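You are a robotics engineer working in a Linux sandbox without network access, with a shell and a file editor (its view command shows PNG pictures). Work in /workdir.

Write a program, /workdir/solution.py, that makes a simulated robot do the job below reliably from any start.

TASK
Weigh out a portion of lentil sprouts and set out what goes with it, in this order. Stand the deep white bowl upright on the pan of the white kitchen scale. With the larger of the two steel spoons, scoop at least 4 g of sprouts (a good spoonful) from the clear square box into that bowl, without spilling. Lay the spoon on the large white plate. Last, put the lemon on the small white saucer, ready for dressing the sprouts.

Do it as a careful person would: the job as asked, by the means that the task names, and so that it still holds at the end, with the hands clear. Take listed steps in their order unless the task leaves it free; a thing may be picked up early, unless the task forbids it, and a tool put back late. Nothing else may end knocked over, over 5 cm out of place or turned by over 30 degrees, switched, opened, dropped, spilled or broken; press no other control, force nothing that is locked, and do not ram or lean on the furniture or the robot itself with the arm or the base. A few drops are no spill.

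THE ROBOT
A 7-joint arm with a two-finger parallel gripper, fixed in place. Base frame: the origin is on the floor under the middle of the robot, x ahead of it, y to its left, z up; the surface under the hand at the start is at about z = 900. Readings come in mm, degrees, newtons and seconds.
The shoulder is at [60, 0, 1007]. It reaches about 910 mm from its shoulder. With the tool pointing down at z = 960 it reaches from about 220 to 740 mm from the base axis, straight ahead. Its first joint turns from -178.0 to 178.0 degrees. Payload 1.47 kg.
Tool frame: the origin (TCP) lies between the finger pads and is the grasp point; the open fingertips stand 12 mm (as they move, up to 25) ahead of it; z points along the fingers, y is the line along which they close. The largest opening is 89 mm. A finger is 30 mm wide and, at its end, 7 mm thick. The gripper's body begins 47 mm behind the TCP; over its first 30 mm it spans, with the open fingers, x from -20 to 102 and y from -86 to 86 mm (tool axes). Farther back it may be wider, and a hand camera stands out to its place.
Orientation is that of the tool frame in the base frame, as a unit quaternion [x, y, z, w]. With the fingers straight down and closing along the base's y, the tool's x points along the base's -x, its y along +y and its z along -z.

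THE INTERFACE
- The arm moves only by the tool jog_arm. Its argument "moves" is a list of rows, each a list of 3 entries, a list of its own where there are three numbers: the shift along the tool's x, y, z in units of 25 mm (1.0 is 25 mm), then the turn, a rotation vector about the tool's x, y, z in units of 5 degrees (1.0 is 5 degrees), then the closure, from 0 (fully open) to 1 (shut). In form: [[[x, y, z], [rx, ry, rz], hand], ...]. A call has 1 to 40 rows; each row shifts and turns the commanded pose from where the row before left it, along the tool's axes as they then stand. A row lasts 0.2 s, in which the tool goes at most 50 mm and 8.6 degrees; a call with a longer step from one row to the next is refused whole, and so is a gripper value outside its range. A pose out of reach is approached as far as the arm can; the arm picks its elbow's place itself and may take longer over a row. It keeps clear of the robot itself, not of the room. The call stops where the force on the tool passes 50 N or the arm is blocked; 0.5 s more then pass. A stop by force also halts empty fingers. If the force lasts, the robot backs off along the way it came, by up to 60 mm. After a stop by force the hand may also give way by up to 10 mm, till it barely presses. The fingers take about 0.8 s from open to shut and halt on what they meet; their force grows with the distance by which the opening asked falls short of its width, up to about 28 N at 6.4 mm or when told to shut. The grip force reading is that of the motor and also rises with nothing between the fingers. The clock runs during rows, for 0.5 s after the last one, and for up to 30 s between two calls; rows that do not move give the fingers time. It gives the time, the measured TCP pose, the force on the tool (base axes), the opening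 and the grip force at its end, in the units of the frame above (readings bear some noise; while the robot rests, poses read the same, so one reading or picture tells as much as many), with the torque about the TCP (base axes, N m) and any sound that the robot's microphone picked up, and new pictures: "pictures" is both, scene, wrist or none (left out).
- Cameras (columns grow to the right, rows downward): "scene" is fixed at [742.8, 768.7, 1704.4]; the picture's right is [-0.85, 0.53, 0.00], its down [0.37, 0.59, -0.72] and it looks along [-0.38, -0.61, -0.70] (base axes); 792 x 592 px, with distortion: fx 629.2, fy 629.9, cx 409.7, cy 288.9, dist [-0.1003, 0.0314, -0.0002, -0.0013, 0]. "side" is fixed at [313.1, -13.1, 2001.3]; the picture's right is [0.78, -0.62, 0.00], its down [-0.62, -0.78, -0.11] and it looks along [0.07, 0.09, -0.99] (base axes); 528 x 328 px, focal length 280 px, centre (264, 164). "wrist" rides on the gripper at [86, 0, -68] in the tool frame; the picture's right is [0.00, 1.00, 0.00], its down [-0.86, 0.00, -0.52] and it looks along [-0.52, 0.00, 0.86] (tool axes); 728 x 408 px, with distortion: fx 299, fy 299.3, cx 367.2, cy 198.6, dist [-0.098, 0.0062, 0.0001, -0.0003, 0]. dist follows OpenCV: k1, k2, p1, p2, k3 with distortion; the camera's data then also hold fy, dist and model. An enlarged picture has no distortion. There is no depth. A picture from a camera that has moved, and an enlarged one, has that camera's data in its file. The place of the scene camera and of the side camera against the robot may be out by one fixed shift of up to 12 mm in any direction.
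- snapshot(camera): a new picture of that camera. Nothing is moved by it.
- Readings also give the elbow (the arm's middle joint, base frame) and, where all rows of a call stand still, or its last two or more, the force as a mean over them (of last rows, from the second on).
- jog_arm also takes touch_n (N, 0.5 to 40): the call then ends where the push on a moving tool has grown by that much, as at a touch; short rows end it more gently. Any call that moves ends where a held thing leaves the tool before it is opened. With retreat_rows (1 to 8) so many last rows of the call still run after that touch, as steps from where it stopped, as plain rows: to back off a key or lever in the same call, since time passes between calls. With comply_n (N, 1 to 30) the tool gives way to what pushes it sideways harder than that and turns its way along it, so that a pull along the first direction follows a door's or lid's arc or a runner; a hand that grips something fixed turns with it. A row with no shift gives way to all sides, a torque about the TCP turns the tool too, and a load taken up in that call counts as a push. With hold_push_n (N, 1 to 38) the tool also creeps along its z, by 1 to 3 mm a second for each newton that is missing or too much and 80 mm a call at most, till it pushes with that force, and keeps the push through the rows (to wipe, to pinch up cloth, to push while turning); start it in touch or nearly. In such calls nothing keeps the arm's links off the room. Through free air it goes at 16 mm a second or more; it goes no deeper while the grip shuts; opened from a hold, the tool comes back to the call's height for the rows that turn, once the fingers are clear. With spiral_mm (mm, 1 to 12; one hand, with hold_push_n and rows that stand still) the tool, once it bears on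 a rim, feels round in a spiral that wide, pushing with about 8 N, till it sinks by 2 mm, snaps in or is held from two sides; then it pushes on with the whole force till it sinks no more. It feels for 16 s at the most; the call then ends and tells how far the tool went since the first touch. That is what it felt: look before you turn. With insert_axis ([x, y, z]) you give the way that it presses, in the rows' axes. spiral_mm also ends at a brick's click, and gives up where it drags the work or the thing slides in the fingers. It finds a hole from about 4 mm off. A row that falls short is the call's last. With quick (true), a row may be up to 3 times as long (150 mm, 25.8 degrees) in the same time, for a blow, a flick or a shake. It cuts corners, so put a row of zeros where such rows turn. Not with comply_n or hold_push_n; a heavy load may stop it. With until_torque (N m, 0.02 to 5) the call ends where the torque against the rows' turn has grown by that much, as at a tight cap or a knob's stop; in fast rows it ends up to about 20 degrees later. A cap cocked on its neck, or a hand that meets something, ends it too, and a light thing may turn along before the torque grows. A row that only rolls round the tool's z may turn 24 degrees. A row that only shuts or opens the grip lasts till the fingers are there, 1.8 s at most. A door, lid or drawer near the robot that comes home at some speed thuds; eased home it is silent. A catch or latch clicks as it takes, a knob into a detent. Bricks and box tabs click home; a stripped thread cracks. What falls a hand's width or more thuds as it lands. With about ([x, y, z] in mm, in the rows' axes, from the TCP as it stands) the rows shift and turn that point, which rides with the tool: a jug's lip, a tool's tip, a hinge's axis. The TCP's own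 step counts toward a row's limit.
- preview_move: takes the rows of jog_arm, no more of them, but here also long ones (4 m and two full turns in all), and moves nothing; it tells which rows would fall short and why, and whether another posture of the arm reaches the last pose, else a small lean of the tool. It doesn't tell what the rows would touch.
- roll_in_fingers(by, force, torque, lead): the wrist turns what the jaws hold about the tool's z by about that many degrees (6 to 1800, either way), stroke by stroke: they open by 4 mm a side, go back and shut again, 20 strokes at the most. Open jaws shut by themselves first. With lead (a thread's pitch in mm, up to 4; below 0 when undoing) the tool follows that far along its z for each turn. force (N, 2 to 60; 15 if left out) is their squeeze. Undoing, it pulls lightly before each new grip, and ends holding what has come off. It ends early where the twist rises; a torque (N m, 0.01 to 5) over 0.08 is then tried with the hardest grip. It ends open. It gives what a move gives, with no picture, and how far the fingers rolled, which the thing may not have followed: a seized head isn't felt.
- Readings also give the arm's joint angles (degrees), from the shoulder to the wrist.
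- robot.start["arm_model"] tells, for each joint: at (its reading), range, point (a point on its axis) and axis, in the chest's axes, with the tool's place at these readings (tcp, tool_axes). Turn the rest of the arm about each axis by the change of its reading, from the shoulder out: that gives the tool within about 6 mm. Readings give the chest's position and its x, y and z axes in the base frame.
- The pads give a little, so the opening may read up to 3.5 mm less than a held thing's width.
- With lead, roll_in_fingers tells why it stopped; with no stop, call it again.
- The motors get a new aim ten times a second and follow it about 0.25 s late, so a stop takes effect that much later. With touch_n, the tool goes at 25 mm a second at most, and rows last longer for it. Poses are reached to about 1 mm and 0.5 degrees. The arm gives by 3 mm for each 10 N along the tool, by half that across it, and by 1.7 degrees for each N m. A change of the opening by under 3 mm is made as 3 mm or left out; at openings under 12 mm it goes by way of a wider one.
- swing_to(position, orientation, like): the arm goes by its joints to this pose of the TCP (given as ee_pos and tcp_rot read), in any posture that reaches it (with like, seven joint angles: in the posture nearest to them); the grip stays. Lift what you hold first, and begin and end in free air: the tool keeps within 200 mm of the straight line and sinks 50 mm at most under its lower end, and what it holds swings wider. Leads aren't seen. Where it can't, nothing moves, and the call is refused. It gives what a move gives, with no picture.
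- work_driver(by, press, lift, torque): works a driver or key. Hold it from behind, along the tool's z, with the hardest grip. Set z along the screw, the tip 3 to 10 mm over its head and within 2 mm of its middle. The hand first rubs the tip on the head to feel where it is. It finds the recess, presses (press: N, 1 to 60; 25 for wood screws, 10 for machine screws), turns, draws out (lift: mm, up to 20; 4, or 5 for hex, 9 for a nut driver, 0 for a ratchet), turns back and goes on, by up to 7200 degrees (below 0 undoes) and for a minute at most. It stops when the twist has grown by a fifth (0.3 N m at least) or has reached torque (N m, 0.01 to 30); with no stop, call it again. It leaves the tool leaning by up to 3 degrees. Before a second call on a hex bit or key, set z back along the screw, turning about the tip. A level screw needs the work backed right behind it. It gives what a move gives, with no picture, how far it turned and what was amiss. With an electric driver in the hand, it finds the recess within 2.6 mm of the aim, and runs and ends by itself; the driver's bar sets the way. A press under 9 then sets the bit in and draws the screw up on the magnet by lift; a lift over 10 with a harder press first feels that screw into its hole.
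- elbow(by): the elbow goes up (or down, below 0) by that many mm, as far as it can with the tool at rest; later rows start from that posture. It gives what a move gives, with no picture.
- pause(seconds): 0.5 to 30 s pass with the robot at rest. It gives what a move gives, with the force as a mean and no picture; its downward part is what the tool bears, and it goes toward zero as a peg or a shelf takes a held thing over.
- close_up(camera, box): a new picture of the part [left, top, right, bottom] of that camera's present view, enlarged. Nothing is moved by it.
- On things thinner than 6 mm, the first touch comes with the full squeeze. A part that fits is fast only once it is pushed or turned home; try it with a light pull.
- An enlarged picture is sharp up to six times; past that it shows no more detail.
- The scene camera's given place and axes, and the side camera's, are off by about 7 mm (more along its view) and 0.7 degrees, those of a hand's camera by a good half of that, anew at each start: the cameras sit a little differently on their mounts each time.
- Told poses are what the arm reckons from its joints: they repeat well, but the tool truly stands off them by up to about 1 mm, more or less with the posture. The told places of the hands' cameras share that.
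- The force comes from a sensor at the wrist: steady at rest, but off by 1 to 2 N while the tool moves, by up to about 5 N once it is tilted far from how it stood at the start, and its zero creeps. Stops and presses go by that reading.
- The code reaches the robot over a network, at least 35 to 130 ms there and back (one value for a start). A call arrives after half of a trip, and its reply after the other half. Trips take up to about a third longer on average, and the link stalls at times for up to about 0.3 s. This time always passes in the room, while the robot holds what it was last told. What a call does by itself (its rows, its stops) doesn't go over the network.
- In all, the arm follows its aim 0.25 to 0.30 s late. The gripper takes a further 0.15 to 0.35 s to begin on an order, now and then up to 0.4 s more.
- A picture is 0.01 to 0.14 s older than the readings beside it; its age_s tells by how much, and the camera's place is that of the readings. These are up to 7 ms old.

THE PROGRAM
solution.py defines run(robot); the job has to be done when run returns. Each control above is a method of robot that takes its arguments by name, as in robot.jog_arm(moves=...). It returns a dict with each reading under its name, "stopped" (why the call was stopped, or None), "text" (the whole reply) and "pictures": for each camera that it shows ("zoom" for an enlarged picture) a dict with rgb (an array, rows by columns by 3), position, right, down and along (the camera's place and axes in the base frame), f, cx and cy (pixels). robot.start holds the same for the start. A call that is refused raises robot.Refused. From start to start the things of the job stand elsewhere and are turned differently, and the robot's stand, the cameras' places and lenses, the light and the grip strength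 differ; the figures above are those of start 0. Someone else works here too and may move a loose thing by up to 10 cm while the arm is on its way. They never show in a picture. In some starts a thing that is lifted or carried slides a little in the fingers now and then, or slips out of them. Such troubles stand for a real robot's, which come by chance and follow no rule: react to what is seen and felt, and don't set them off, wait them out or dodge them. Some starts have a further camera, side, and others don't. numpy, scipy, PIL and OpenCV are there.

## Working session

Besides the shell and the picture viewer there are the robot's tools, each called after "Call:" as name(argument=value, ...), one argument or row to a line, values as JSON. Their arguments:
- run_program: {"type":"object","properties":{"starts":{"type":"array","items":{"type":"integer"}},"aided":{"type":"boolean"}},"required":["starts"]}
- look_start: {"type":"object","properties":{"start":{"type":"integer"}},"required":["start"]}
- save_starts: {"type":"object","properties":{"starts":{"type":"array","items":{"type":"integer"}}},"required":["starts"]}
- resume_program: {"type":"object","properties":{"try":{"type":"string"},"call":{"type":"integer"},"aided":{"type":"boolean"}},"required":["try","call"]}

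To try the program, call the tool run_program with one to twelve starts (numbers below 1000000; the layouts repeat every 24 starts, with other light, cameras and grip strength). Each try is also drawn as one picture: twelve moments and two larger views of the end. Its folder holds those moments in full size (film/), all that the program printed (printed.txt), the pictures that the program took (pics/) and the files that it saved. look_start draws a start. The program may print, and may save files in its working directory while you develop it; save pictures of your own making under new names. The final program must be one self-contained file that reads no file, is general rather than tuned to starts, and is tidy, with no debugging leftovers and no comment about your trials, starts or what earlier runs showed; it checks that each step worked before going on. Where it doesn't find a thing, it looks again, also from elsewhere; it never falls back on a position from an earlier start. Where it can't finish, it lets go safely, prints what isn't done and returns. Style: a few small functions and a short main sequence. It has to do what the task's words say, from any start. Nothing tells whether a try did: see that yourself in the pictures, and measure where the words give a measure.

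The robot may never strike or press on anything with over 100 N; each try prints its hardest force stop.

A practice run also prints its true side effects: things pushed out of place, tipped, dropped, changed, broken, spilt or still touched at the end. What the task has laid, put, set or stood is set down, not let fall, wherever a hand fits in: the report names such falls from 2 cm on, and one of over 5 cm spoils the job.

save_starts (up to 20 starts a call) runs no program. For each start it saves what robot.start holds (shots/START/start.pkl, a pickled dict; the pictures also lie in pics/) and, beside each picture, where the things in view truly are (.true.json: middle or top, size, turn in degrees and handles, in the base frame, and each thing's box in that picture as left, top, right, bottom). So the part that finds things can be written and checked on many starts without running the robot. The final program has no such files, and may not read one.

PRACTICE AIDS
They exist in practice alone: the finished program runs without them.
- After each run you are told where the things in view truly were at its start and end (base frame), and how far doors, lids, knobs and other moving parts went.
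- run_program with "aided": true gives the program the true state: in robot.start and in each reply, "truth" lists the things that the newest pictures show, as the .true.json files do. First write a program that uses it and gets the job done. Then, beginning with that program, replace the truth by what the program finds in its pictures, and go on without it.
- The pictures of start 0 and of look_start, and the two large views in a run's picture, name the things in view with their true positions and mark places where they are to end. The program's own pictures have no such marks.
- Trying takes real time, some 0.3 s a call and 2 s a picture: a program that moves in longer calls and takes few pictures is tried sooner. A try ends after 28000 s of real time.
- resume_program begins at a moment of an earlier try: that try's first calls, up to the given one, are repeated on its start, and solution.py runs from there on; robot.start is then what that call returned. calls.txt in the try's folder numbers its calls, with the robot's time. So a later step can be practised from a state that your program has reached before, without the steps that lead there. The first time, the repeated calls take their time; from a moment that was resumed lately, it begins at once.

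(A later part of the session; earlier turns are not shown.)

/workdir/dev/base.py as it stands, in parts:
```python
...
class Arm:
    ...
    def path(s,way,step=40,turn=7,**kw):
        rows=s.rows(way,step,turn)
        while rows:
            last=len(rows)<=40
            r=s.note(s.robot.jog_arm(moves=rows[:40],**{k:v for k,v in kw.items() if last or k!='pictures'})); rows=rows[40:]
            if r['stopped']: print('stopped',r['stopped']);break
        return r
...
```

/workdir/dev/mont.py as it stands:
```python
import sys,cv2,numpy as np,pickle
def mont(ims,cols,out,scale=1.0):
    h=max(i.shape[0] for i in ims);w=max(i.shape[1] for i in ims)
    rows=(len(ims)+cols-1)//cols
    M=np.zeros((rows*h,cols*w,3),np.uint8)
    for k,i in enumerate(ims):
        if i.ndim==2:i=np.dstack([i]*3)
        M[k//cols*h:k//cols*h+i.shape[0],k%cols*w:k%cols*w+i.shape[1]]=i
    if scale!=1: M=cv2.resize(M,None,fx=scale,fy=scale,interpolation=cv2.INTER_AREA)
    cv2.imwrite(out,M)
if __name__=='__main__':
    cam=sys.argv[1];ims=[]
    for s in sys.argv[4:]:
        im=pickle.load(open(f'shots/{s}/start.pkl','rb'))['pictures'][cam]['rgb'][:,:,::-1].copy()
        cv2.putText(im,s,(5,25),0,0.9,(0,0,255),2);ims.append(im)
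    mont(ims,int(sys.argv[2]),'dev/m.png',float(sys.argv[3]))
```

Call:
run_program(
  starts=[45,141,142,144,145,146,147,148,149,150,151,152],
)

```text
start 45: the simulator could not run this start; take another

start 141: the program ran to its end; ended at 224 s after 157 calls; force stops 0; side effects: none; picture: runs/027_start141/film.png
truly, at the start (base frame, mm): cereal bowl middle [431.0, -140.0, 934.0], turned 15.0 degrees; kitchen scale pan top [693.0, -82.0, 918.0], turned -90.0 degrees; spoon middle [457.0, 204.0, 909.0], turned -81.0 degrees; sprout box middle [620.0, 150.0, 933.0], turned -90.0 degrees; side plate middle [463.0, 475.0, 910.0], turned -65.0 degrees; lemon middle [366.0, 40.0, 928.0], turned 79.0 degrees; saucer middle [726.0, 414.0, 909.0], turned -6.0 degrees; kitchen scale tare button middle [589.0, -137.0, 919.0], slid to -0.0 (shut 0.0, open 2.0); kitchen scale middle [675.0, -82.0, 909.0], turned -90.0 degrees; sponge middle [600.0, -445.0, 916.0]
truly, at the end (base frame, mm): cereal bowl middle [698.0, -80.0, 952.0], turned -43.0 degrees; kitchen scale pan top [693.0, -82.0, 918.0], turned -90.0 degrees; spoon middle [460.0, 475.0, 922.0], turned 50.0 degrees; sprout box middle [620.0, 150.0, 933.0], turned -90.0 degrees; side plate middle [463.0, 475.0, 910.0], turned -65.0 degrees; lemon middle [724.0, 411.0, 932.0], turned 40.0 degrees; saucer middle [726.0, 414.0, 909.0], turned -6.0 degrees; bottle cap middle [784.0, 543.0, 1086.0], turned -70.0 degrees; oil bottle middle [784.0, 543.0, 996.0], turned -70.0 degrees; box lid middle [920.0, 250.0, 905.0], turned -90.0 degrees; tumbler middle [650.0, 750.0, 946.0], turned -90.0 degrees; fruit dish middle [925.0, 613.0, 938.0], turned -90.0 degrees
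truly, parts that move: kitchen scale tare button slides from 0 (shut) to 2 (open) mm: -0 at the start, -0 to -0 on the way, -0 at the end; kettle switch turns from 0 (shut) to 14 (open) degrees: 0 at the start, 0 to 0 on the way, 0 at the end; dial turns from 0 (shut) to 355 (open) degrees: 0 at the start, 0 to 0 on the way, 0 at the end
9 g of sprouts in the bowl
Done.

start 142: the program ran to its end; ended at 204 s after 145 calls; force stops 0; side effects: none; picture: runs/027_start142/film.png
truly, at the start (base frame, mm): cereal bowl middle [382.0, -75.0, 934.0], turned -178.0 degrees; kitchen scale pan top [693.0, -32.0, 918.0], turned -90.0 degrees; spoon middle [417.0, 246.0, 909.0], turned -8.0 degrees; sprout box middle [620.0, 200.0, 933.0], turned -90.0 degrees; side plate middle [432.0, 565.0, 910.0], turned 19.0 degrees; lemon middle [466.0, 136.0, 928.0], turned -75.0 degrees; saucer middle [663.0, 465.0, 909.0], turned -179.0 degrees; kitchen scale tare button middle [589.0, -87.0, 919.0], slid to -0.0 (shut 0.0, open 2.0); kitchen scale middle [675.0, -32.0, 909.0], turned -90.0 degrees
truly, at the end (base frame, mm): cereal bowl middle [698.0, -28.0, 952.0], turned 115.0 degrees; kitchen scale pan top [693.0, -32.0, 918.0], turned -90.0 degrees; spoon middle [432.0, 570.0, 922.0], turned 56.0 degrees; sprout box middle [620.0, 200.0, 933.0], turned -90.0 degrees; side plate middle [432.0, 565.0, 910.0], turned 19.0 degrees; lemon middle [663.0, 468.0, 932.0], turned -139.0 degrees; saucer middle [663.0, 465.0, 909.0], turned -179.0 degrees; bottle cap middle [784.0, 593.0, 1086.0], turned -70.0 degrees; oil bottle middle [784.0, 593.0, 996.0], turned -70.0 degrees; box lid middle [920.0, 300.0, 905.0], turned -90.0 degrees
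truly, parts that move: kitchen scale tare button slides from 0 (shut) to 2 (open) mm: -0 at the start, -0 to -0 on the way, -0 at the end; kettle switch turns from 0 (shut) to 14 (open) degrees: 0 at the start, 0 to 0 on the way, 0 at the end; dial turns from 0 (shut) to 355 (open) degrees: 0 at the start, 0 to 0 on the way, 0 at the end; kettle lid turns from 0 (shut) to 82 (open) degrees: -0 at the start, -0 to -0 on the way, -0 at the end; left bowl cupboard door turns from 0 (shut) to 108 (open) degrees: 0 at the start, 0 to 0 on the way, 0 at the end; top counter drawer slides from 0 (shut) to 475 (open) mm: 0 at the start, 0 to 0 on the way, 0 at the end; second counter drawer slides from 0 (shut) to 475 (open) mm: 0 at the start, 0 to 0 on the way, 0 at the end
6 g of sprouts in the bowl
Done.

start 144: the program ran to its end; ended at 197 s after 145 calls; force stops 0; side effects: none; picture: runs/027_start144/film.png
truly, at the start (base frame, mm): cereal bowl middle [369.0, -221.0, 934.0], turned -104.0 degrees; kitchen scale pan top [643.0, -182.0, 918.0], turned -90.0 degrees; spoon middle [370.0, 30.0, 909.0], turned 0.0 degrees; sprout box middle [570.0, 50.0, 933.0], turned -90.0 degrees; side plate middle [391.0, 477.0, 910.0], turned -77.0 degrees; lemon middle [406.0, -50.0, 928.0], turned -163.0 degrees; saucer middle [557.0, 246.0, 909.0], turned -105.0 degrees; kitchen scale tare button middle [539.0, -237.0, 919.0], slid to -0.0 (shut 0.0, open 2.0); kitchen scale middle [625.0, -182.0, 909.0], turned -90.0 degrees
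truly, at the end (base frame, mm): cereal bowl middle [647.0, -183.0, 952.0], turned -167.0 degrees; kitchen scale pan top [643.0, -182.0, 918.0], turned -90.0 degrees; spoon middle [389.0, 472.0, 922.0], turned 55.0 degrees; sprout box middle [570.0, 50.0, 933.0], turned -90.0 degrees; side plate middle [391.0, 477.0, 910.0], turned -77.0 degrees; lemon middle [560.0, 245.0, 932.0], turned -156.0 degrees; saucer middle [557.0, 246.0, 909.0], turned -105.0 degrees; bottle cap middle [734.0, 443.0, 1086.0], turned -70.0 degrees; oil bottle middle [734.0, 443.0, 996.0], turned -70.0 degrees; box lid middle [870.0, 150.0, 905.0], turned -90.0 degrees
truly, parts that move: kitchen scale tare button slides from 0 (shut) to 2 (open) mm: -0 at the start, -0 to -0 on the way, -0 at the end; kettle switch turns from 0 (shut) to 14 (open) degrees: 0 at the start, 0 to 0 on the way, 0 at the end; dial turns from 0 (shut) to 355 (open) degrees: 0 at the start, 0 to 0 on the way, 0 at the end
6 g of sprouts in the bowl
Done.

start 145: the program ran to its end; ended at 196 s after 144 calls; force stops 0; side effects: none; picture: runs/027_start145/film.png
truly, at the start (base frame, mm): cereal bowl middle [370.0, -250.0, 934.0], turned -90.0 degrees; kitchen scale pan top [643.0, -232.0, 918.0], turned -90.0 degrees; spoon middle [366.0, 0.0, 909.0], turned 139.0 degrees; sprout box middle [570.0, 0.0, 933.0], turned -90.0 degrees; side plate middle [362.0, 432.0, 910.0], turned -140.0 degrees; lemon middle [390.0, -120.0, 928.0], turned 0.0 degrees; saucer middle [667.0, 209.0, 909.0], turned 74.0 degrees; bottle cap middle [734.0, 393.0, 1086.0], turned -70.0 degrees; oil bottle middle [734.0, 393.0, 996.0], turned -70.0 degrees
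truly, at the end (base frame, mm): cereal bowl middle [646.0, -232.0, 952.0], turned -152.0 degrees; kitchen scale pan top [643.0, -232.0, 918.0], turned -90.0 degrees; spoon middle [360.0, 433.0, 922.0], turned 56.0 degrees; sprout box middle [570.0, 0.0, 933.0], turned -90.0 degrees; side plate middle [362.0, 432.0, 910.0], turned -140.0 degrees; lemon middle [672.0, 196.0, 932.0], turned 16.0 degrees; saucer middle [667.0, 209.0, 909.0], turned 74.0 degrees; bottle cap middle [734.0, 393.0, 1086.0], turned -70.0 degrees; oil bottle middle [734.0, 393.0, 996.0], turned -70.0 degrees; box lid middle [870.0, 100.0, 905.0], turned -90.0 degrees
truly, parts that move: kitchen scale tare button slides from 0 (shut) to 2 (open) mm: -0 at the start, -0 to -0 on the way, -0 at the end; kettle switch turns from 0 (shut) to 14 (open) degrees: 0 at the start, 0 to 0 on the way, 0 at the end; dial turns from 0 (shut) to 355 (open) degrees: 0 at the start, 0 to 0 on the way, 0 at the end; top counter drawer slides from 0 (shut) to 475 (open) mm: 0 at the start, 0 to 0 on the way, 0 at the end
7 g of sprouts in the bowl
Done.

start 146: the program ran to its end; ended at 194 s after 143 calls; force stops 0; side effects: none; picture: runs/027_start146/film.png
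truly, at the start (base frame, mm): cereal bowl middle [491.0, 206.0, 934.0], turned 135.0 degrees; kitchen scale pan top [654.0, 397.0, 918.0], turned -45.0 degrees; spoon middle [219.0, 460.0, 909.0], turned -14.0 degrees; sprout box middle [438.0, 509.0, 933.0], turned -45.0 degrees; side plate middle [25.0, 638.0, 910.0], turned -155.0 degrees; lemon middle [396.0, 297.0, 928.0], turned 45.0 degrees; saucer middle [332.0, 727.0, 909.0], turned -138.0 degrees
truly, at the end (base frame, mm): cereal bowl middle [657.0, 401.0, 952.0], turned 61.0 degrees; kitchen scale pan top [654.0, 397.0, 918.0], turned -45.0 degrees; spoon middle [27.0, 639.0, 923.0], turned 93.0 degrees; sprout box middle [438.0, 509.0, 933.0], turned -45.0 degrees; side plate middle [25.0, 638.0, 910.0], turned -155.0 degrees; lemon middle [331.0, 721.0, 932.0], turned 77.0 degrees; saucer middle [332.0, 727.0, 909.0], turned -138.0 degrees; bottle cap middle [276.0, 903.0, 1086.0], turned -25.0 degrees; oil bottle middle [276.0, 903.0, 996.0], turned -25.0 degrees; box lid middle [580.0, 792.0, 905.0], turned -45.0 degrees
truly, parts that move: kitchen scale tare button slides from 0 (shut) to 2 (open) mm: -0 at the start, -0 to -0 on the way, -0 at the end; kettle switch turns from 0 (shut) to 14 (open) degrees: 0 at the start, 0 to 0 on the way, 0 at the end; dial turns from 0 (shut) to 355 (open) degrees: 0 at the start, 0 to 0 on the way, 0 at the end; left bowl cupboard door turns from 0 (shut) to 108 (open) degrees: 0 at the start, 0 to 0 on the way, 0 at the end; top counter drawer slides from 0 (shut) to 475 (open) mm: 0 at the start, 0 to 0 on the way, 0 at the end; second counter drawer slides from 0 (shut) to 475 (open) mm: 0 at the start, 0 to 0 on the way, 0 at the end
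7 g of sprouts in the bowl
Done.

start 147: the program ran to its end; ended at 220 s after 157 calls; force stops 0; side effects: none; picture: runs/027_start147/film.png
truly, at the start (base frame, mm): cereal bowl middle [154.0, -297.0, 934.0], turned -47.0 degrees; kitchen scale pan top [397.0, -513.0, 918.0], turned -135.0 degrees; spoon middle [392.0, -107.0, 909.0], turned 170.0 degrees; sprout box middle [509.0, -297.0, 933.0], turned -135.0 degrees; side plate middle [540.0, 30.0, 910.0], turned -38.0 degrees; lemon middle [297.0, -255.0, 928.0], turned -45.0 degrees; saucer middle [776.0, -37.0, 909.0], turned 41.0 degrees; kitchen scale tare button middle [284.0, -478.0, 919.0], slid to -0.0 (shut 0.0, open 2.0); kitchen scale middle [384.0, -500.0, 909.0], turned -135.0 degrees
truly, at the end (base frame, mm): cereal bowl middle [402.0, -513.0, 952.0], turned -97.0 degrees; kitchen scale pan top [397.0, -513.0, 918.0], turned -135.0 degrees; spoon middle [543.0, 32.0, 922.0], turned 4.0 degrees; sprout box middle [509.0, -297.0, 933.0], turned -135.0 degrees; side plate middle [540.0, 30.0, 910.0], turned -38.0 degrees; lemon middle [771.0, -37.0, 932.0], turned 0.0 degrees; saucer middle [776.0, -37.0, 909.0], turned 41.0 degrees; bottle cap middle [903.0, -135.0, 1086.0], turned -115.0 degrees; oil bottle middle [903.0, -135.0, 996.0], turned -115.0 degrees; tumbler middle [955.0, 106.0, 946.0], turned -135.0 degrees
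truly, parts that move: kitchen scale tare button slides from 0 (shut) to 2 (open) mm: -0 at the start, -0 to -0 on the way, -0 at the end; kettle switch turns from 0 (shut) to 14 (open) degrees: 0 at the start, 0 to 0 on the way, 0 at the end; dial turns from 0 (shut) to 355 (open) degrees: 0 at the start, 0 to 0 on the way, 0 at the end; kettle lid turns from 0 (shut) to 82 (open) degrees: -0 at the start, -0 to -0 on the way, -0 at the end; left bowl cupboard door turns from 0 (shut) to 108 (open) degrees: 0 at the start, 0 to 0 on the way, 0 at the end
9 g of sprouts in the bowl
Done.

start 148: the program ran to its end; ended at 724 s after 530 calls; force stops 0; side effects: spoon was let fall 4 cm into its place; picture: runs/027_start148/film.png
truly, at the start (base frame, mm): cereal bowl middle [419.0, 184.0, 934.0], turned 136.0 degrees; kitchen scale pan top [583.0, 397.0, 918.0], turned -45.0 degrees; spoon middle [194.0, 371.0, 909.0], turned -148.0 degrees; sprout box middle [367.0, 509.0, 933.0], turned -45.0 degrees; side plate middle [22.0, 537.0, 910.0], turned 138.0 degrees; lemon middle [330.0, 320.0, 928.0], turned -120.0 degrees; saucer middle [197.0, 684.0, 909.0], turned -149.0 degrees; kitchen scale tare button middle [549.0, 284.0, 919.0], slid to -0.0 (shut 0.0, open 2.0); kitchen scale middle [570.0, 384.0, 909.0], turned -45.0 degrees
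truly, at the end (base frame, mm): cereal bowl middle [585.0, 399.0, 952.0], turned 67.0 degrees; kitchen scale pan top [583.0, 397.0, 918.0], turned -45.0 degrees; spoon middle [227.0, 396.0, 909.0], turned -146.0 degrees; sprout box middle [367.0, 509.0, 933.0], turned -45.0 degrees; side plate middle [22.0, 537.0, 910.0], turned 138.0 degrees; lemon middle [330.0, 320.0, 928.0], turned -120.0 degrees; saucer middle [197.0, 684.0, 909.0], turned -149.0 degrees; bottle cap middle [205.0, 903.0, 1086.0], turned -25.0 degrees; oil bottle middle [205.0, 903.0, 996.0], turned -25.0 degrees
truly, parts that move: kitchen scale tare button slides from 0 (shut) to 2 (open) mm: -0 at the start, -0 to -0 on the way, -0 at the end; kettle switch turns from 0 (shut) to 14 (open) degrees: 0 at the start, 0 to 0 on the way, 0 at the end; kettle lid turns from 0 (shut) to 82 (open) degrees: -0 at the start, -0 to -0 on the way, -0 at the end; dial turns from 0 (shut) to 355 (open) degrees: 0 at the start, 0 to 0 on the way, 0 at the end; left bowl cupboard door turns from 0 (shut) to 108 (open) degrees: 0 at the start, 0 to 0 on the way, 0 at the end
Setback: lost sight of the box
Setback: can't read the scale
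Setback: can't read the scale
Setback: the spoon slipped out of the fingers
Setback: lost sight of the spoon on plate
Setback: lost sight of the spoon on plate
Not done: sprouts in the bowl, spoon on the plate, lemon on the saucer

start 149: the program ran to its end; ended at 199 s after 143 calls; force stops 0; side effects: none; picture: runs/027_start149/film.png
truly, at the start (base frame, mm): cereal bowl middle [385.0, -142.0, 934.0], turned 84.0 degrees; kitchen scale pan top [643.0, -82.0, 918.0], turned -90.0 degrees; spoon middle [289.0, 131.0, 909.0], turned -91.0 degrees; sprout box middle [570.0, 150.0, 933.0], turned -90.0 degrees; side plate middle [367.0, 422.0, 910.0], turned -118.0 degrees; lemon middle [391.0, 65.0, 928.0], turned -33.0 degrees; saucer middle [662.0, 397.0, 909.0], turned 74.0 degrees; kitchen scale tare button middle [539.0, -137.0, 919.0], slid to -0.0 (shut 0.0, open 2.0); kitchen scale middle [625.0, -82.0, 909.0], turned -90.0 degrees
truly, at the end (base frame, mm): cereal bowl middle [647.0, -80.0, 952.0], turned 22.0 degrees; kitchen scale pan top [643.0, -82.0, 918.0], turned -90.0 degrees; spoon middle [369.0, 424.0, 923.0], turned 54.0 degrees; sprout box middle [570.0, 150.0, 933.0], turned -90.0 degrees; side plate middle [367.0, 422.0, 910.0], turned -118.0 degrees; lemon middle [656.0, 395.0, 932.0], turned 37.0 degrees; saucer middle [662.0, 397.0, 909.0], turned 74.0 degrees; bottle cap middle [734.0, 543.0, 1086.0], turned -70.0 degrees; oil bottle middle [734.0, 543.0, 996.0], turned -70.0 degrees; box lid middle [870.0, 250.0, 905.0], turned -90.0 degrees
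truly, parts that move: kitchen scale tare button slides from 0 (shut) to 2 (open) mm: -0 at the start, -0 to -0 on the way, -0 at the end; kettle switch turns from 0 (shut) to 14 (open) degrees: 0 at the start, 0 to 0 on the way, 0 at the end; dial turns from 0 (shut) to 355 (open) degrees: 0 at the start, 0 to 0 on the way, 0 at the end
7 g of sprouts in the bowl
Done.

start 150: the program ran to its end; ended at 217 s after 145 calls; force stops 0; side effects: none; picture: runs/027_start150/film.png
truly, at the start (base frame, mm): cereal bowl middle [440.0, -201.0, 934.0], turned -149.0 degrees; kitchen scale pan top [643.0, -32.0, 918.0], turned -90.0 degrees; spoon middle [315.0, 163.0, 909.0], turned -98.0 degrees; sprout box middle [570.0, 200.0, 933.0], turned -90.0 degrees; side plate middle [365.0, 527.0, 910.0], turned -171.0 degrees; lemon middle [414.0, 59.0, 928.0], turned 76.0 degrees; saucer middle [579.0, 535.0, 909.0], turned 168.0 degrees; kitchen scale tare button middle [539.0, -87.0, 919.0], slid to -0.0 (shut 0.0, open 2.0); kitchen scale middle [625.0, -32.0, 909.0], turned -90.0 degrees
truly, at the end (base frame, mm): cereal bowl middle [649.0, -31.0, 952.0], turned 156.0 degrees; kitchen scale pan top [643.0, -32.0, 918.0], turned -90.0 degrees; spoon middle [364.0, 526.0, 923.0], turned 60.0 degrees; sprout box middle [570.0, 200.0, 933.0], turned -90.0 degrees; side plate middle [365.0, 527.0, 910.0], turned -171.0 degrees; lemon middle [587.0, 529.0, 932.0], turned 55.0 degrees; saucer middle [579.0, 535.0, 909.0], turned 168.0 degrees; bottle cap middle [734.0, 593.0, 1086.0], turned -70.0 degrees; oil bottle middle [734.0, 593.0, 996.0], turned -70.0 degrees; tumbler middle [600.0, 800.0, 946.0], turned -90.0 degrees; box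 lid middle [870.0, 300.0, 905.0], turned -90.0 degrees
truly, parts that move: kitchen scale tare button slides from 0 (shut) to 2 (open) mm: -0 at the start, -0 to -0 on the way, -0 at the end; kettle switch turns from 0 (shut) to 14 (open) degrees: 0 at the start, 0 to 0 on the way, 0 at the end; dial turns from 0 (shut) to 355 (open) degrees: 0 at the start, 0 to 0 on the way, 0 at the end; kettle lid turns from 0 (shut) to 82 (open) degrees: -0 at the start, -0 to -0 on the way, -0 at the end; top counter drawer slides from 0 (shut) to 475 (open) mm: 0 at the start, 0 to 0 on the way, 0 at the end; mill head turns from 0 (shut) to 360 (open) degrees: 0 at the start, 0 to 0 on the way, 0 at the end
9 g of sprouts in the bowl
Done.

start 151: the program ran to its end; ended at 196 s after 143 calls; force stops 0; side effects: none; picture: runs/027_start151/film.png
truly, at the start (base frame, mm): cereal bowl middle [496.0, 156.0, 934.0], turned 134.0 degrees; kitchen scale pan top [619.0, 362.0, 918.0], turned -45.0 degrees; spoon middle [276.0, 318.0, 909.0], turned 45.0 degrees; sprout box middle [403.0, 474.0, 933.0], turned -45.0 degrees; side plate middle [135.0, 452.0, 910.0], turned -42.0 degrees; lemon middle [319.0, 237.0, 928.0], turned 108.0 degrees; saucer middle [210.0, 669.0, 909.0], turned 131.0 degrees; kitchen scale tare button middle [584.0, 249.0, 919.0], slid to -0.0 (shut 0.0, open 2.0)
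truly, at the end (base frame, mm): cereal bowl middle [617.0, 370.0, 952.0], turned 70.0 degrees; kitchen scale pan top [619.0, 362.0, 918.0], turned -45.0 degrees; spoon middle [134.0, 455.0, 922.0], turned 80.0 degrees; sprout box middle [403.0, 474.0, 933.0], turned -45.0 degrees; side plate middle [135.0, 452.0, 910.0], turned -42.0 degrees; lemon middle [207.0, 664.0, 932.0], turned 79.0 degrees; saucer middle [210.0, 669.0, 909.0], turned 131.0 degrees; bottle cap middle [240.0, 868.0, 1086.0], turned -25.0 degrees; oil bottle middle [240.0, 868.0, 996.0], turned -25.0 degrees; tumbler middle [0.0, 919.0, 946.0], turned -45.0 degrees
truly, parts that move: kitchen scale tare button slides from 0 (shut) to 2 (open) mm: -0 at the start, -0 to -0 on the way, -0 at the end; kettle switch turns from 0 (shut) to 14 (open) degrees: 0 at the start, 0 to 0 on the way, 0 at the end; dial turns from 0 (shut) to 355 (open) degrees: 0 at the start, 0 to 0 on the way, 0 at the end; kettle lid turns from 0 (shut) to 82 (open) degrees: -0 at the start, -0 to -0 on the way, -0 at the end; left bowl cupboard door turns from 0 (shut) to 108 (open) degrees: 0 at the start, 0 to 0 on the way, 0 at the end; top counter drawer slides from 0 (shut) to 475 (open) mm: 0 at the start, 0 to 0 on the way, 0 at the end
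8 g of sprouts in the bowl
Done.

start 152: the program ran to its end; ended at 208 s after 146 calls; force stops 0; side effects: none; picture: runs/027_start152/film.png
truly, at the start (base frame, mm): cereal bowl middle [366.0, 144.0, 934.0], turned -141.0 degrees; kitchen scale pan top [583.0, 397.0, 918.0], turned -45.0 degrees; spoon middle [220.0, 359.0, 909.0], turned -160.0 degrees; sprout box middle [367.0, 509.0, 933.0], turned -45.0 degrees; side plate middle [65.0, 501.0, 910.0], turned 51.0 degrees; lemon middle [293.0, 279.0, 928.0], turned 39.0 degrees; saucer middle [137.0, 759.0, 909.0], turned 121.0 degrees
truly, at the end (base frame, mm): cereal bowl middle [586.0, 402.0, 952.0], turned 148.0 degrees; kitchen scale pan top [583.0, 397.0, 918.0], turned -45.0 degrees; spoon middle [64.0, 504.0, 922.0], turned 90.0 degrees; sprout box middle [367.0, 509.0, 933.0], turned -45.0 degrees; side plate middle [65.0, 501.0, 910.0], turned 51.0 degrees; lemon middle [137.0, 756.0, 932.0], turned 88.0 degrees; saucer middle [137.0, 759.0, 909.0], turned 121.0 degrees; bottle cap middle [205.0, 903.0, 1086.0], turned -25.0 degrees; oil bottle middle [205.0, 903.0, 996.0], turned -25.0 degrees; tumbler middle [-36.0, 955.0, 946.0], turned -45.0 degrees
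truly, parts that move: kitchen scale tare button slides from 0 (shut) to 2 (open) mm: -0 at the start, -0 to -0 on the way, -0 at the end; kettle switch turns from 0 (shut) to 14 (open) degrees: 0 at the start, 0 to 0 on the way, 0 at the end; dial turns from 0 (shut) to 355 (open) degrees: 0 at the start, 0 to 0 on the way, 0 at the end; kettle lid turns from 0 (shut) to 82 (open) degrees: -0 at the start, -0 to -0 on the way, -0 at the end; top counter drawer slides from 0 (shut) to 475 (open) mm: 0 at the start, 0 to 0 on the way, 0 at the end; mill head turns from 0 (shut) to 360 (open) degrees: 0 at the start, 0 to 0 on the way, 0 at the end
9 g of sprouts in the bowl
Done.
```

```bash
cd /workdir && ls runs/027_start148/pics | grep -v json | tr '\n' ' ' | cut -c1-1800; python3 - <<'E'
import sys,glob,cv2; sys.path.insert(0,'dev')
from mont import mont
fs=sorted(f for f in glob.glob('runs/027_start148/pics/*.png') if 'wrist' in f or 'zoom' in f)
print(len(fs))
z=[i for i,f in enumerate(fs) if 'zoom' in f]; print(z)
sel=[4,z[0]-1,z[0],z[0]+4,z[0]+5,z[0]+7]+[z[1]-2,z[1]-1,z[1],z[2],z[3],z[4]]
ims=[]
for i in sel:
    im=cv2.resize(cv2.imread(fs[i]),(728,408)); cv2.putText(im,fs[i].split('/')[-1],(5,25),0,0.8,(0,0,255),2); ims.append(im)
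mont(ims,3,'dev/m.png',0.62)
E
```

```text
000_scene.png 000_side.png 000_wrist.png 001_scene.png 006_wrist.png 010_wrist.png 013_wrist.png 017_wrist.png 020_wrist.png 024_wrist.png 027_wrist.png 031_wrist.png 035_wrist.png 039_wrist.png 042_wrist.png 046_wrist.png 049_wrist.png 053_wrist.png 056_wrist.png 060_wrist.png 066_wrist.png 071_wrist.png 092_wrist.png 096_wrist.png 105_wrist.png 106_zoom.png 109_wrist.png 110_zoom.png 114_wrist.png 115_zoom.png 118_wrist.png 124_wrist.png 129_wrist.png 138_wrist.png 142_wrist.png 147_wrist.png 151_wrist.png 156_wrist.png 159_wrist.png 162_wrist.png 166_wrist.png 177_scene.png 182_wrist.png 185_wrist.png 189_wrist.png 192_wrist.png 195_wrist.png 198_wrist.png 201_wrist.png 205_wrist.png 208_wrist.png 211_wrist.png 214_wrist.png 218_wrist.png 221_wrist.png 224_wrist.png 227_wrist.png 231_wrist.png 236_wrist.png 239_wrist.png 242_wrist.png 246_wrist.png 249_wrist.png 252_wrist.png 255_wrist.png 258_wrist.png 264_wrist.png 268_wrist.png 276_wrist.png 280_wrist.png 286_wrist.png 290_wrist.png 296_wrist.png 297_zoom.png 300_wrist.png 301_zoom.png 304_wrist.png 305_zoom.png 308_wrist.png 309_zoom.png 324_wrist.png 327_wrist.png 330_wrist.png 333_wrist.png 336_wrist.png 339_wrist.png 342_wrist.png 346_wrist.png 351_wrist.png 355_wrist.png 363_wrist.png 367_wrist.png 373_wrist.png 377_wrist.png 382_wrist.png 383_zoom.png 386_wrist.png 387_zoom.png 390_wrist.png 392_zoom.png 395_wrist.png 396_zoom.png 410_wrist.png 413_wrist.png 416_wrist.png 419_wrist.png 422_wrist.png 425_wrist.png 428_wrist.png 432_wrist.png 437_wrist.png 441_wrist.png 452_wrist.png 455_wrist.png 458_wrist.png 461_wrist.png 464_wrist.png 467_wrist.png 470_wrist.png 473_wrist.png 477_wrist.png 480_wrist.png 483_wrist.png 486_wrist.png 489_wrist.png 492_wrist.png 495_wrist.png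 498_wrist.png 504_wrist.png 507_wr
148
[22, 24, 26, 69, 71, 73, 75, 91, 93, 95, 97]
```

View /workdir/dev/m.png

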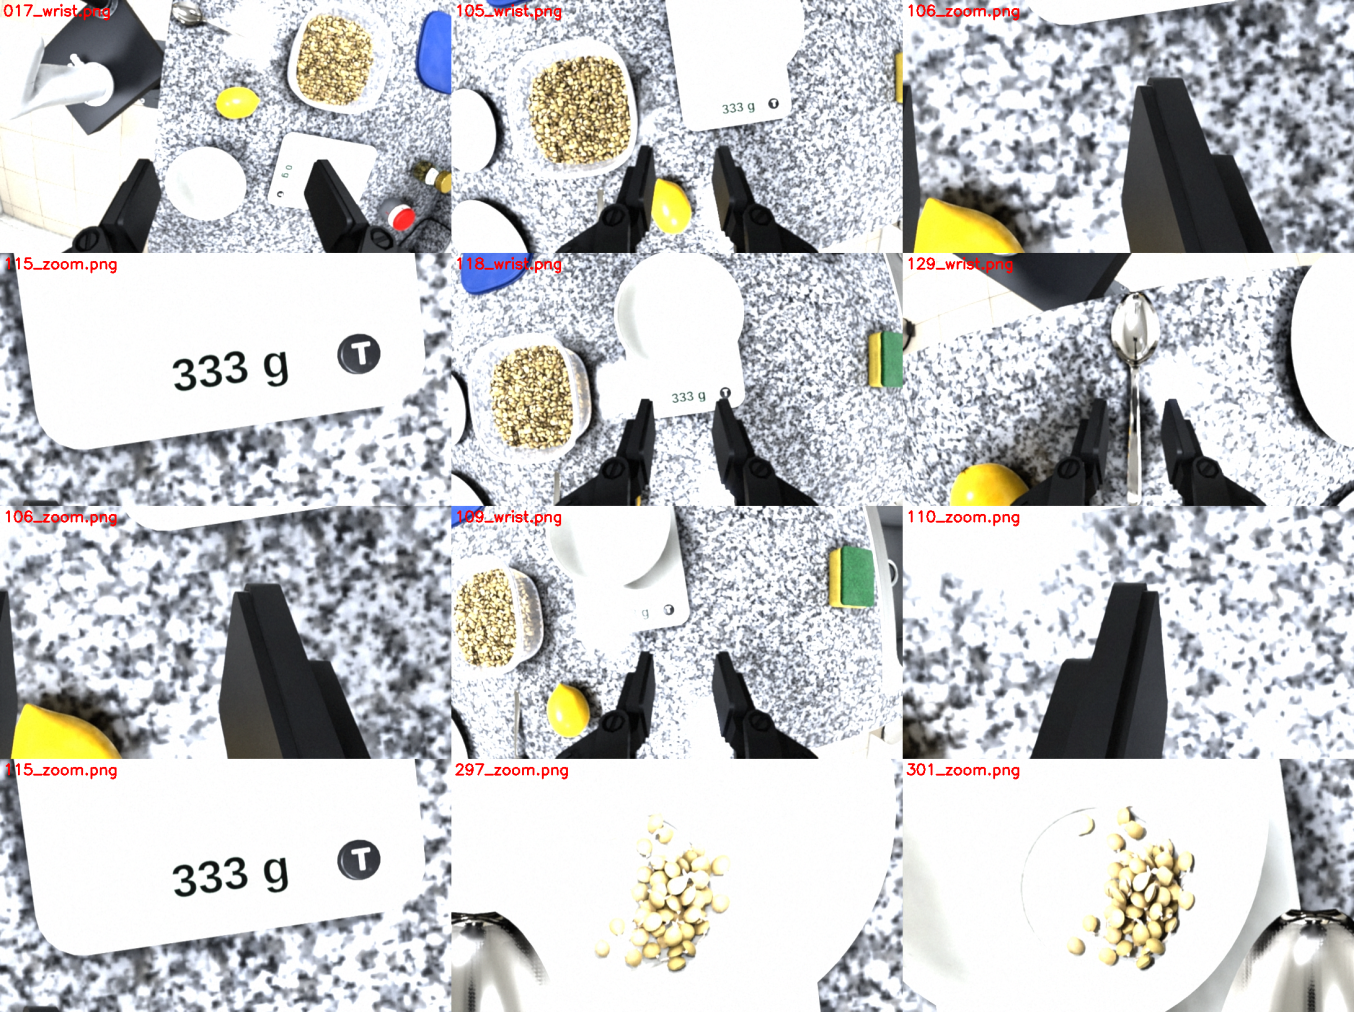

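Call:
save_starts(
  starts=[200,201,202,203,204,205,206,207,208,209,210,211,212,213,214,215,216,217,218,219],
)

```text
shots/200: start.pkl, pics/000_scene.true.json, pics/000_wrist.true.json, pics/000_side.true.json
shots/201: start.pkl, pics/000_scene.true.json, pics/000_wrist.true.json, pics/000_side.true.json
shots/202: start.pkl, pics/000_scene.true.json, pics/000_wrist.true.json, pics/000_side.true.json
shots/203: start.pkl, pics/000_scene.true.json, pics/000_wrist.true.json, pics/000_side.true.json
shots/204: start.pkl, pics/000_scene.true.json, pics/000_wrist.true.json, pics/000_side.true.json
shots/205: start.pkl, pics/000_scene.true.json, pics/000_wrist.true.json, pics/000_side.true.json
shots/206: start.pkl, pics/000_scene.true.json, pics/000_wrist.true.json, pics/000_side.true.json
shots/207: start.pkl, pics/000_scene.true.json, pics/000_wrist.true.json, pics/000_side.true.json
shots/208: start.pkl, pics/000_scene.true.json, pics/000_wrist.true.json, pics/000_side.true.json
shots/209: start.pkl, pics/000_scene.true.json, pics/000_wrist.true.json, pics/000_side.true.json
shots/210: start.pkl, pics/000_scene.true.json, pics/000_wrist.true.json, pics/000_side.true.json
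shots/211: start.pkl, pics/000_scene.true.json, pics/000_wrist.true.json, pics/000_side.true.json
shots/212: start.pkl, pics/000_scene.true.json, pics/000_wrist.true.json, pics/000_side.true.json
start 213: the simulator could not run this start; take another
shots/214: start.pkl, pics/000_scene.true.json, pics/000_wrist.true.json, pics/000_side.true.json
shots/215: start.pkl, pics/000_scene.true.json, pics/000_wrist.true.json, pics/000_side.true.json
shots/216: start.pkl, pics/000_scene.true.json, pics/000_wrist.true.json, pics/000_side.true.json
shots/217: start.pkl, pics/000_scene.true.json, pics/000_wrist.true.json, pics/000_side.true.json
shots/218: start.pkl, pics/000_scene.true.json, pics/000_wrist.true.json, pics/000_side.true.json
shots/219: start.pkl, pics/000_scene.true.json, pics/000_wrist.true.json, pics/000_side.true.json
```

```bash
cd /workdir && cat > dev/expo.py <<'E'
import glob,cv2,numpy as np,sys,re
R={}
for f in glob.glob('shots/*/pics/000_wrist.png')+glob.glob('runs/*/pics/000_wrist.png'):
    s=int(re.search(r'(\d+)/pics',f)[1])
    if s in R: continue
    rgb=cv2.imread(f)[:,:,::-1].astype(np.float32); raw=rgb.mean(2)
    rgb=cv2.blur(rgb,(3,3)); grey=rgb.mean(2)
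    speckle = cv2.blur(np.abs(grey - cv2.blur(grey, (9, 9))), (9, 9)) / (grey + 20)
    g = (speckle > 0.06) & (np.ptp(rgb, axis=2) < 0.25 * rgb.max(2)) & (grey > 40)
    m=np.median(rgb[g],0); dark=(cv2.erode((grey<40).astype(np.uint8),np.ones((9,9)))>0)
    R[s]=(m.mean(),m[0]/m[2],m[1]/m.mean(),np.median(speckle[g]),g.mean(),np.median(np.abs(raw-grey)[dark]) if dark.any() else 0)
print(len(R))
for k,n in enumerate(['level','r/b','g','speckle','share','grain']):
    S=sorted(R,key=lambda s:R[s][k]); f=lambda s:'%d:%.3g'%(s,R[s][k])
    print(n,'low',*map(f,S[:6]),'| mid',f(S[len(S)//2]),'| high',*map(f,S[-9:]))
E
python3 dev/expo.py
```

```text
138
level low 112:77.7 16:97.2 109:97.2 86:98 81:98.4 211:99 | mid 14:118 | high 98:140 123:141 200:141 61:143 1:145 85:147 72:150 62:152 148:186
r/b low 91:0.816 62:0.828 150:0.838 37:0.853 97:0.861 110:0.861 | mid 25:0.985 | high 99:1.11 15:1.11 72:1.12 30:1.12 85:1.13 207:1.14 218:1.14 208:1.17 214:1.24
g low 205:0.974 82:0.978 75:0.979 19:0.98 110:0.982 57:0.983 | mid 112:0.998 | high 201:1.01 145:1.01 152:1.01 16:1.01 151:1.01 91:1.01 17:1.01 140:1.02 105:1.02
speckle low 218:0.0838 55:0.0867 118:0.0873 151:0.0875 70:0.0882 30:0.0883 | mid 200:0.103 | high 150:0.114 75:0.115 71:0.115 5:0.115 88:0.116 207:0.116 147:0.117 59:0.118 78:0.118
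share low 218:0.269 151:0.333 76:0.339 79:0.351 55:0.354 36:0.358 | mid 80:0.497 | high 59:0.616 83:0.621 217:0.621 62:0.623 111:0.625 16:0.627 150:0.631 102:0.636 88:0.656
grain low 100:0.333 26:0.37 151:0.37 28:0.37 152:0.37 210:0.37 | mid 203:0.63 | high 7:1.15 145:1.15 0:1.15 201:1.19 10:1.19 71:1.19 142:1.22 89:1.26 1:1.3
```

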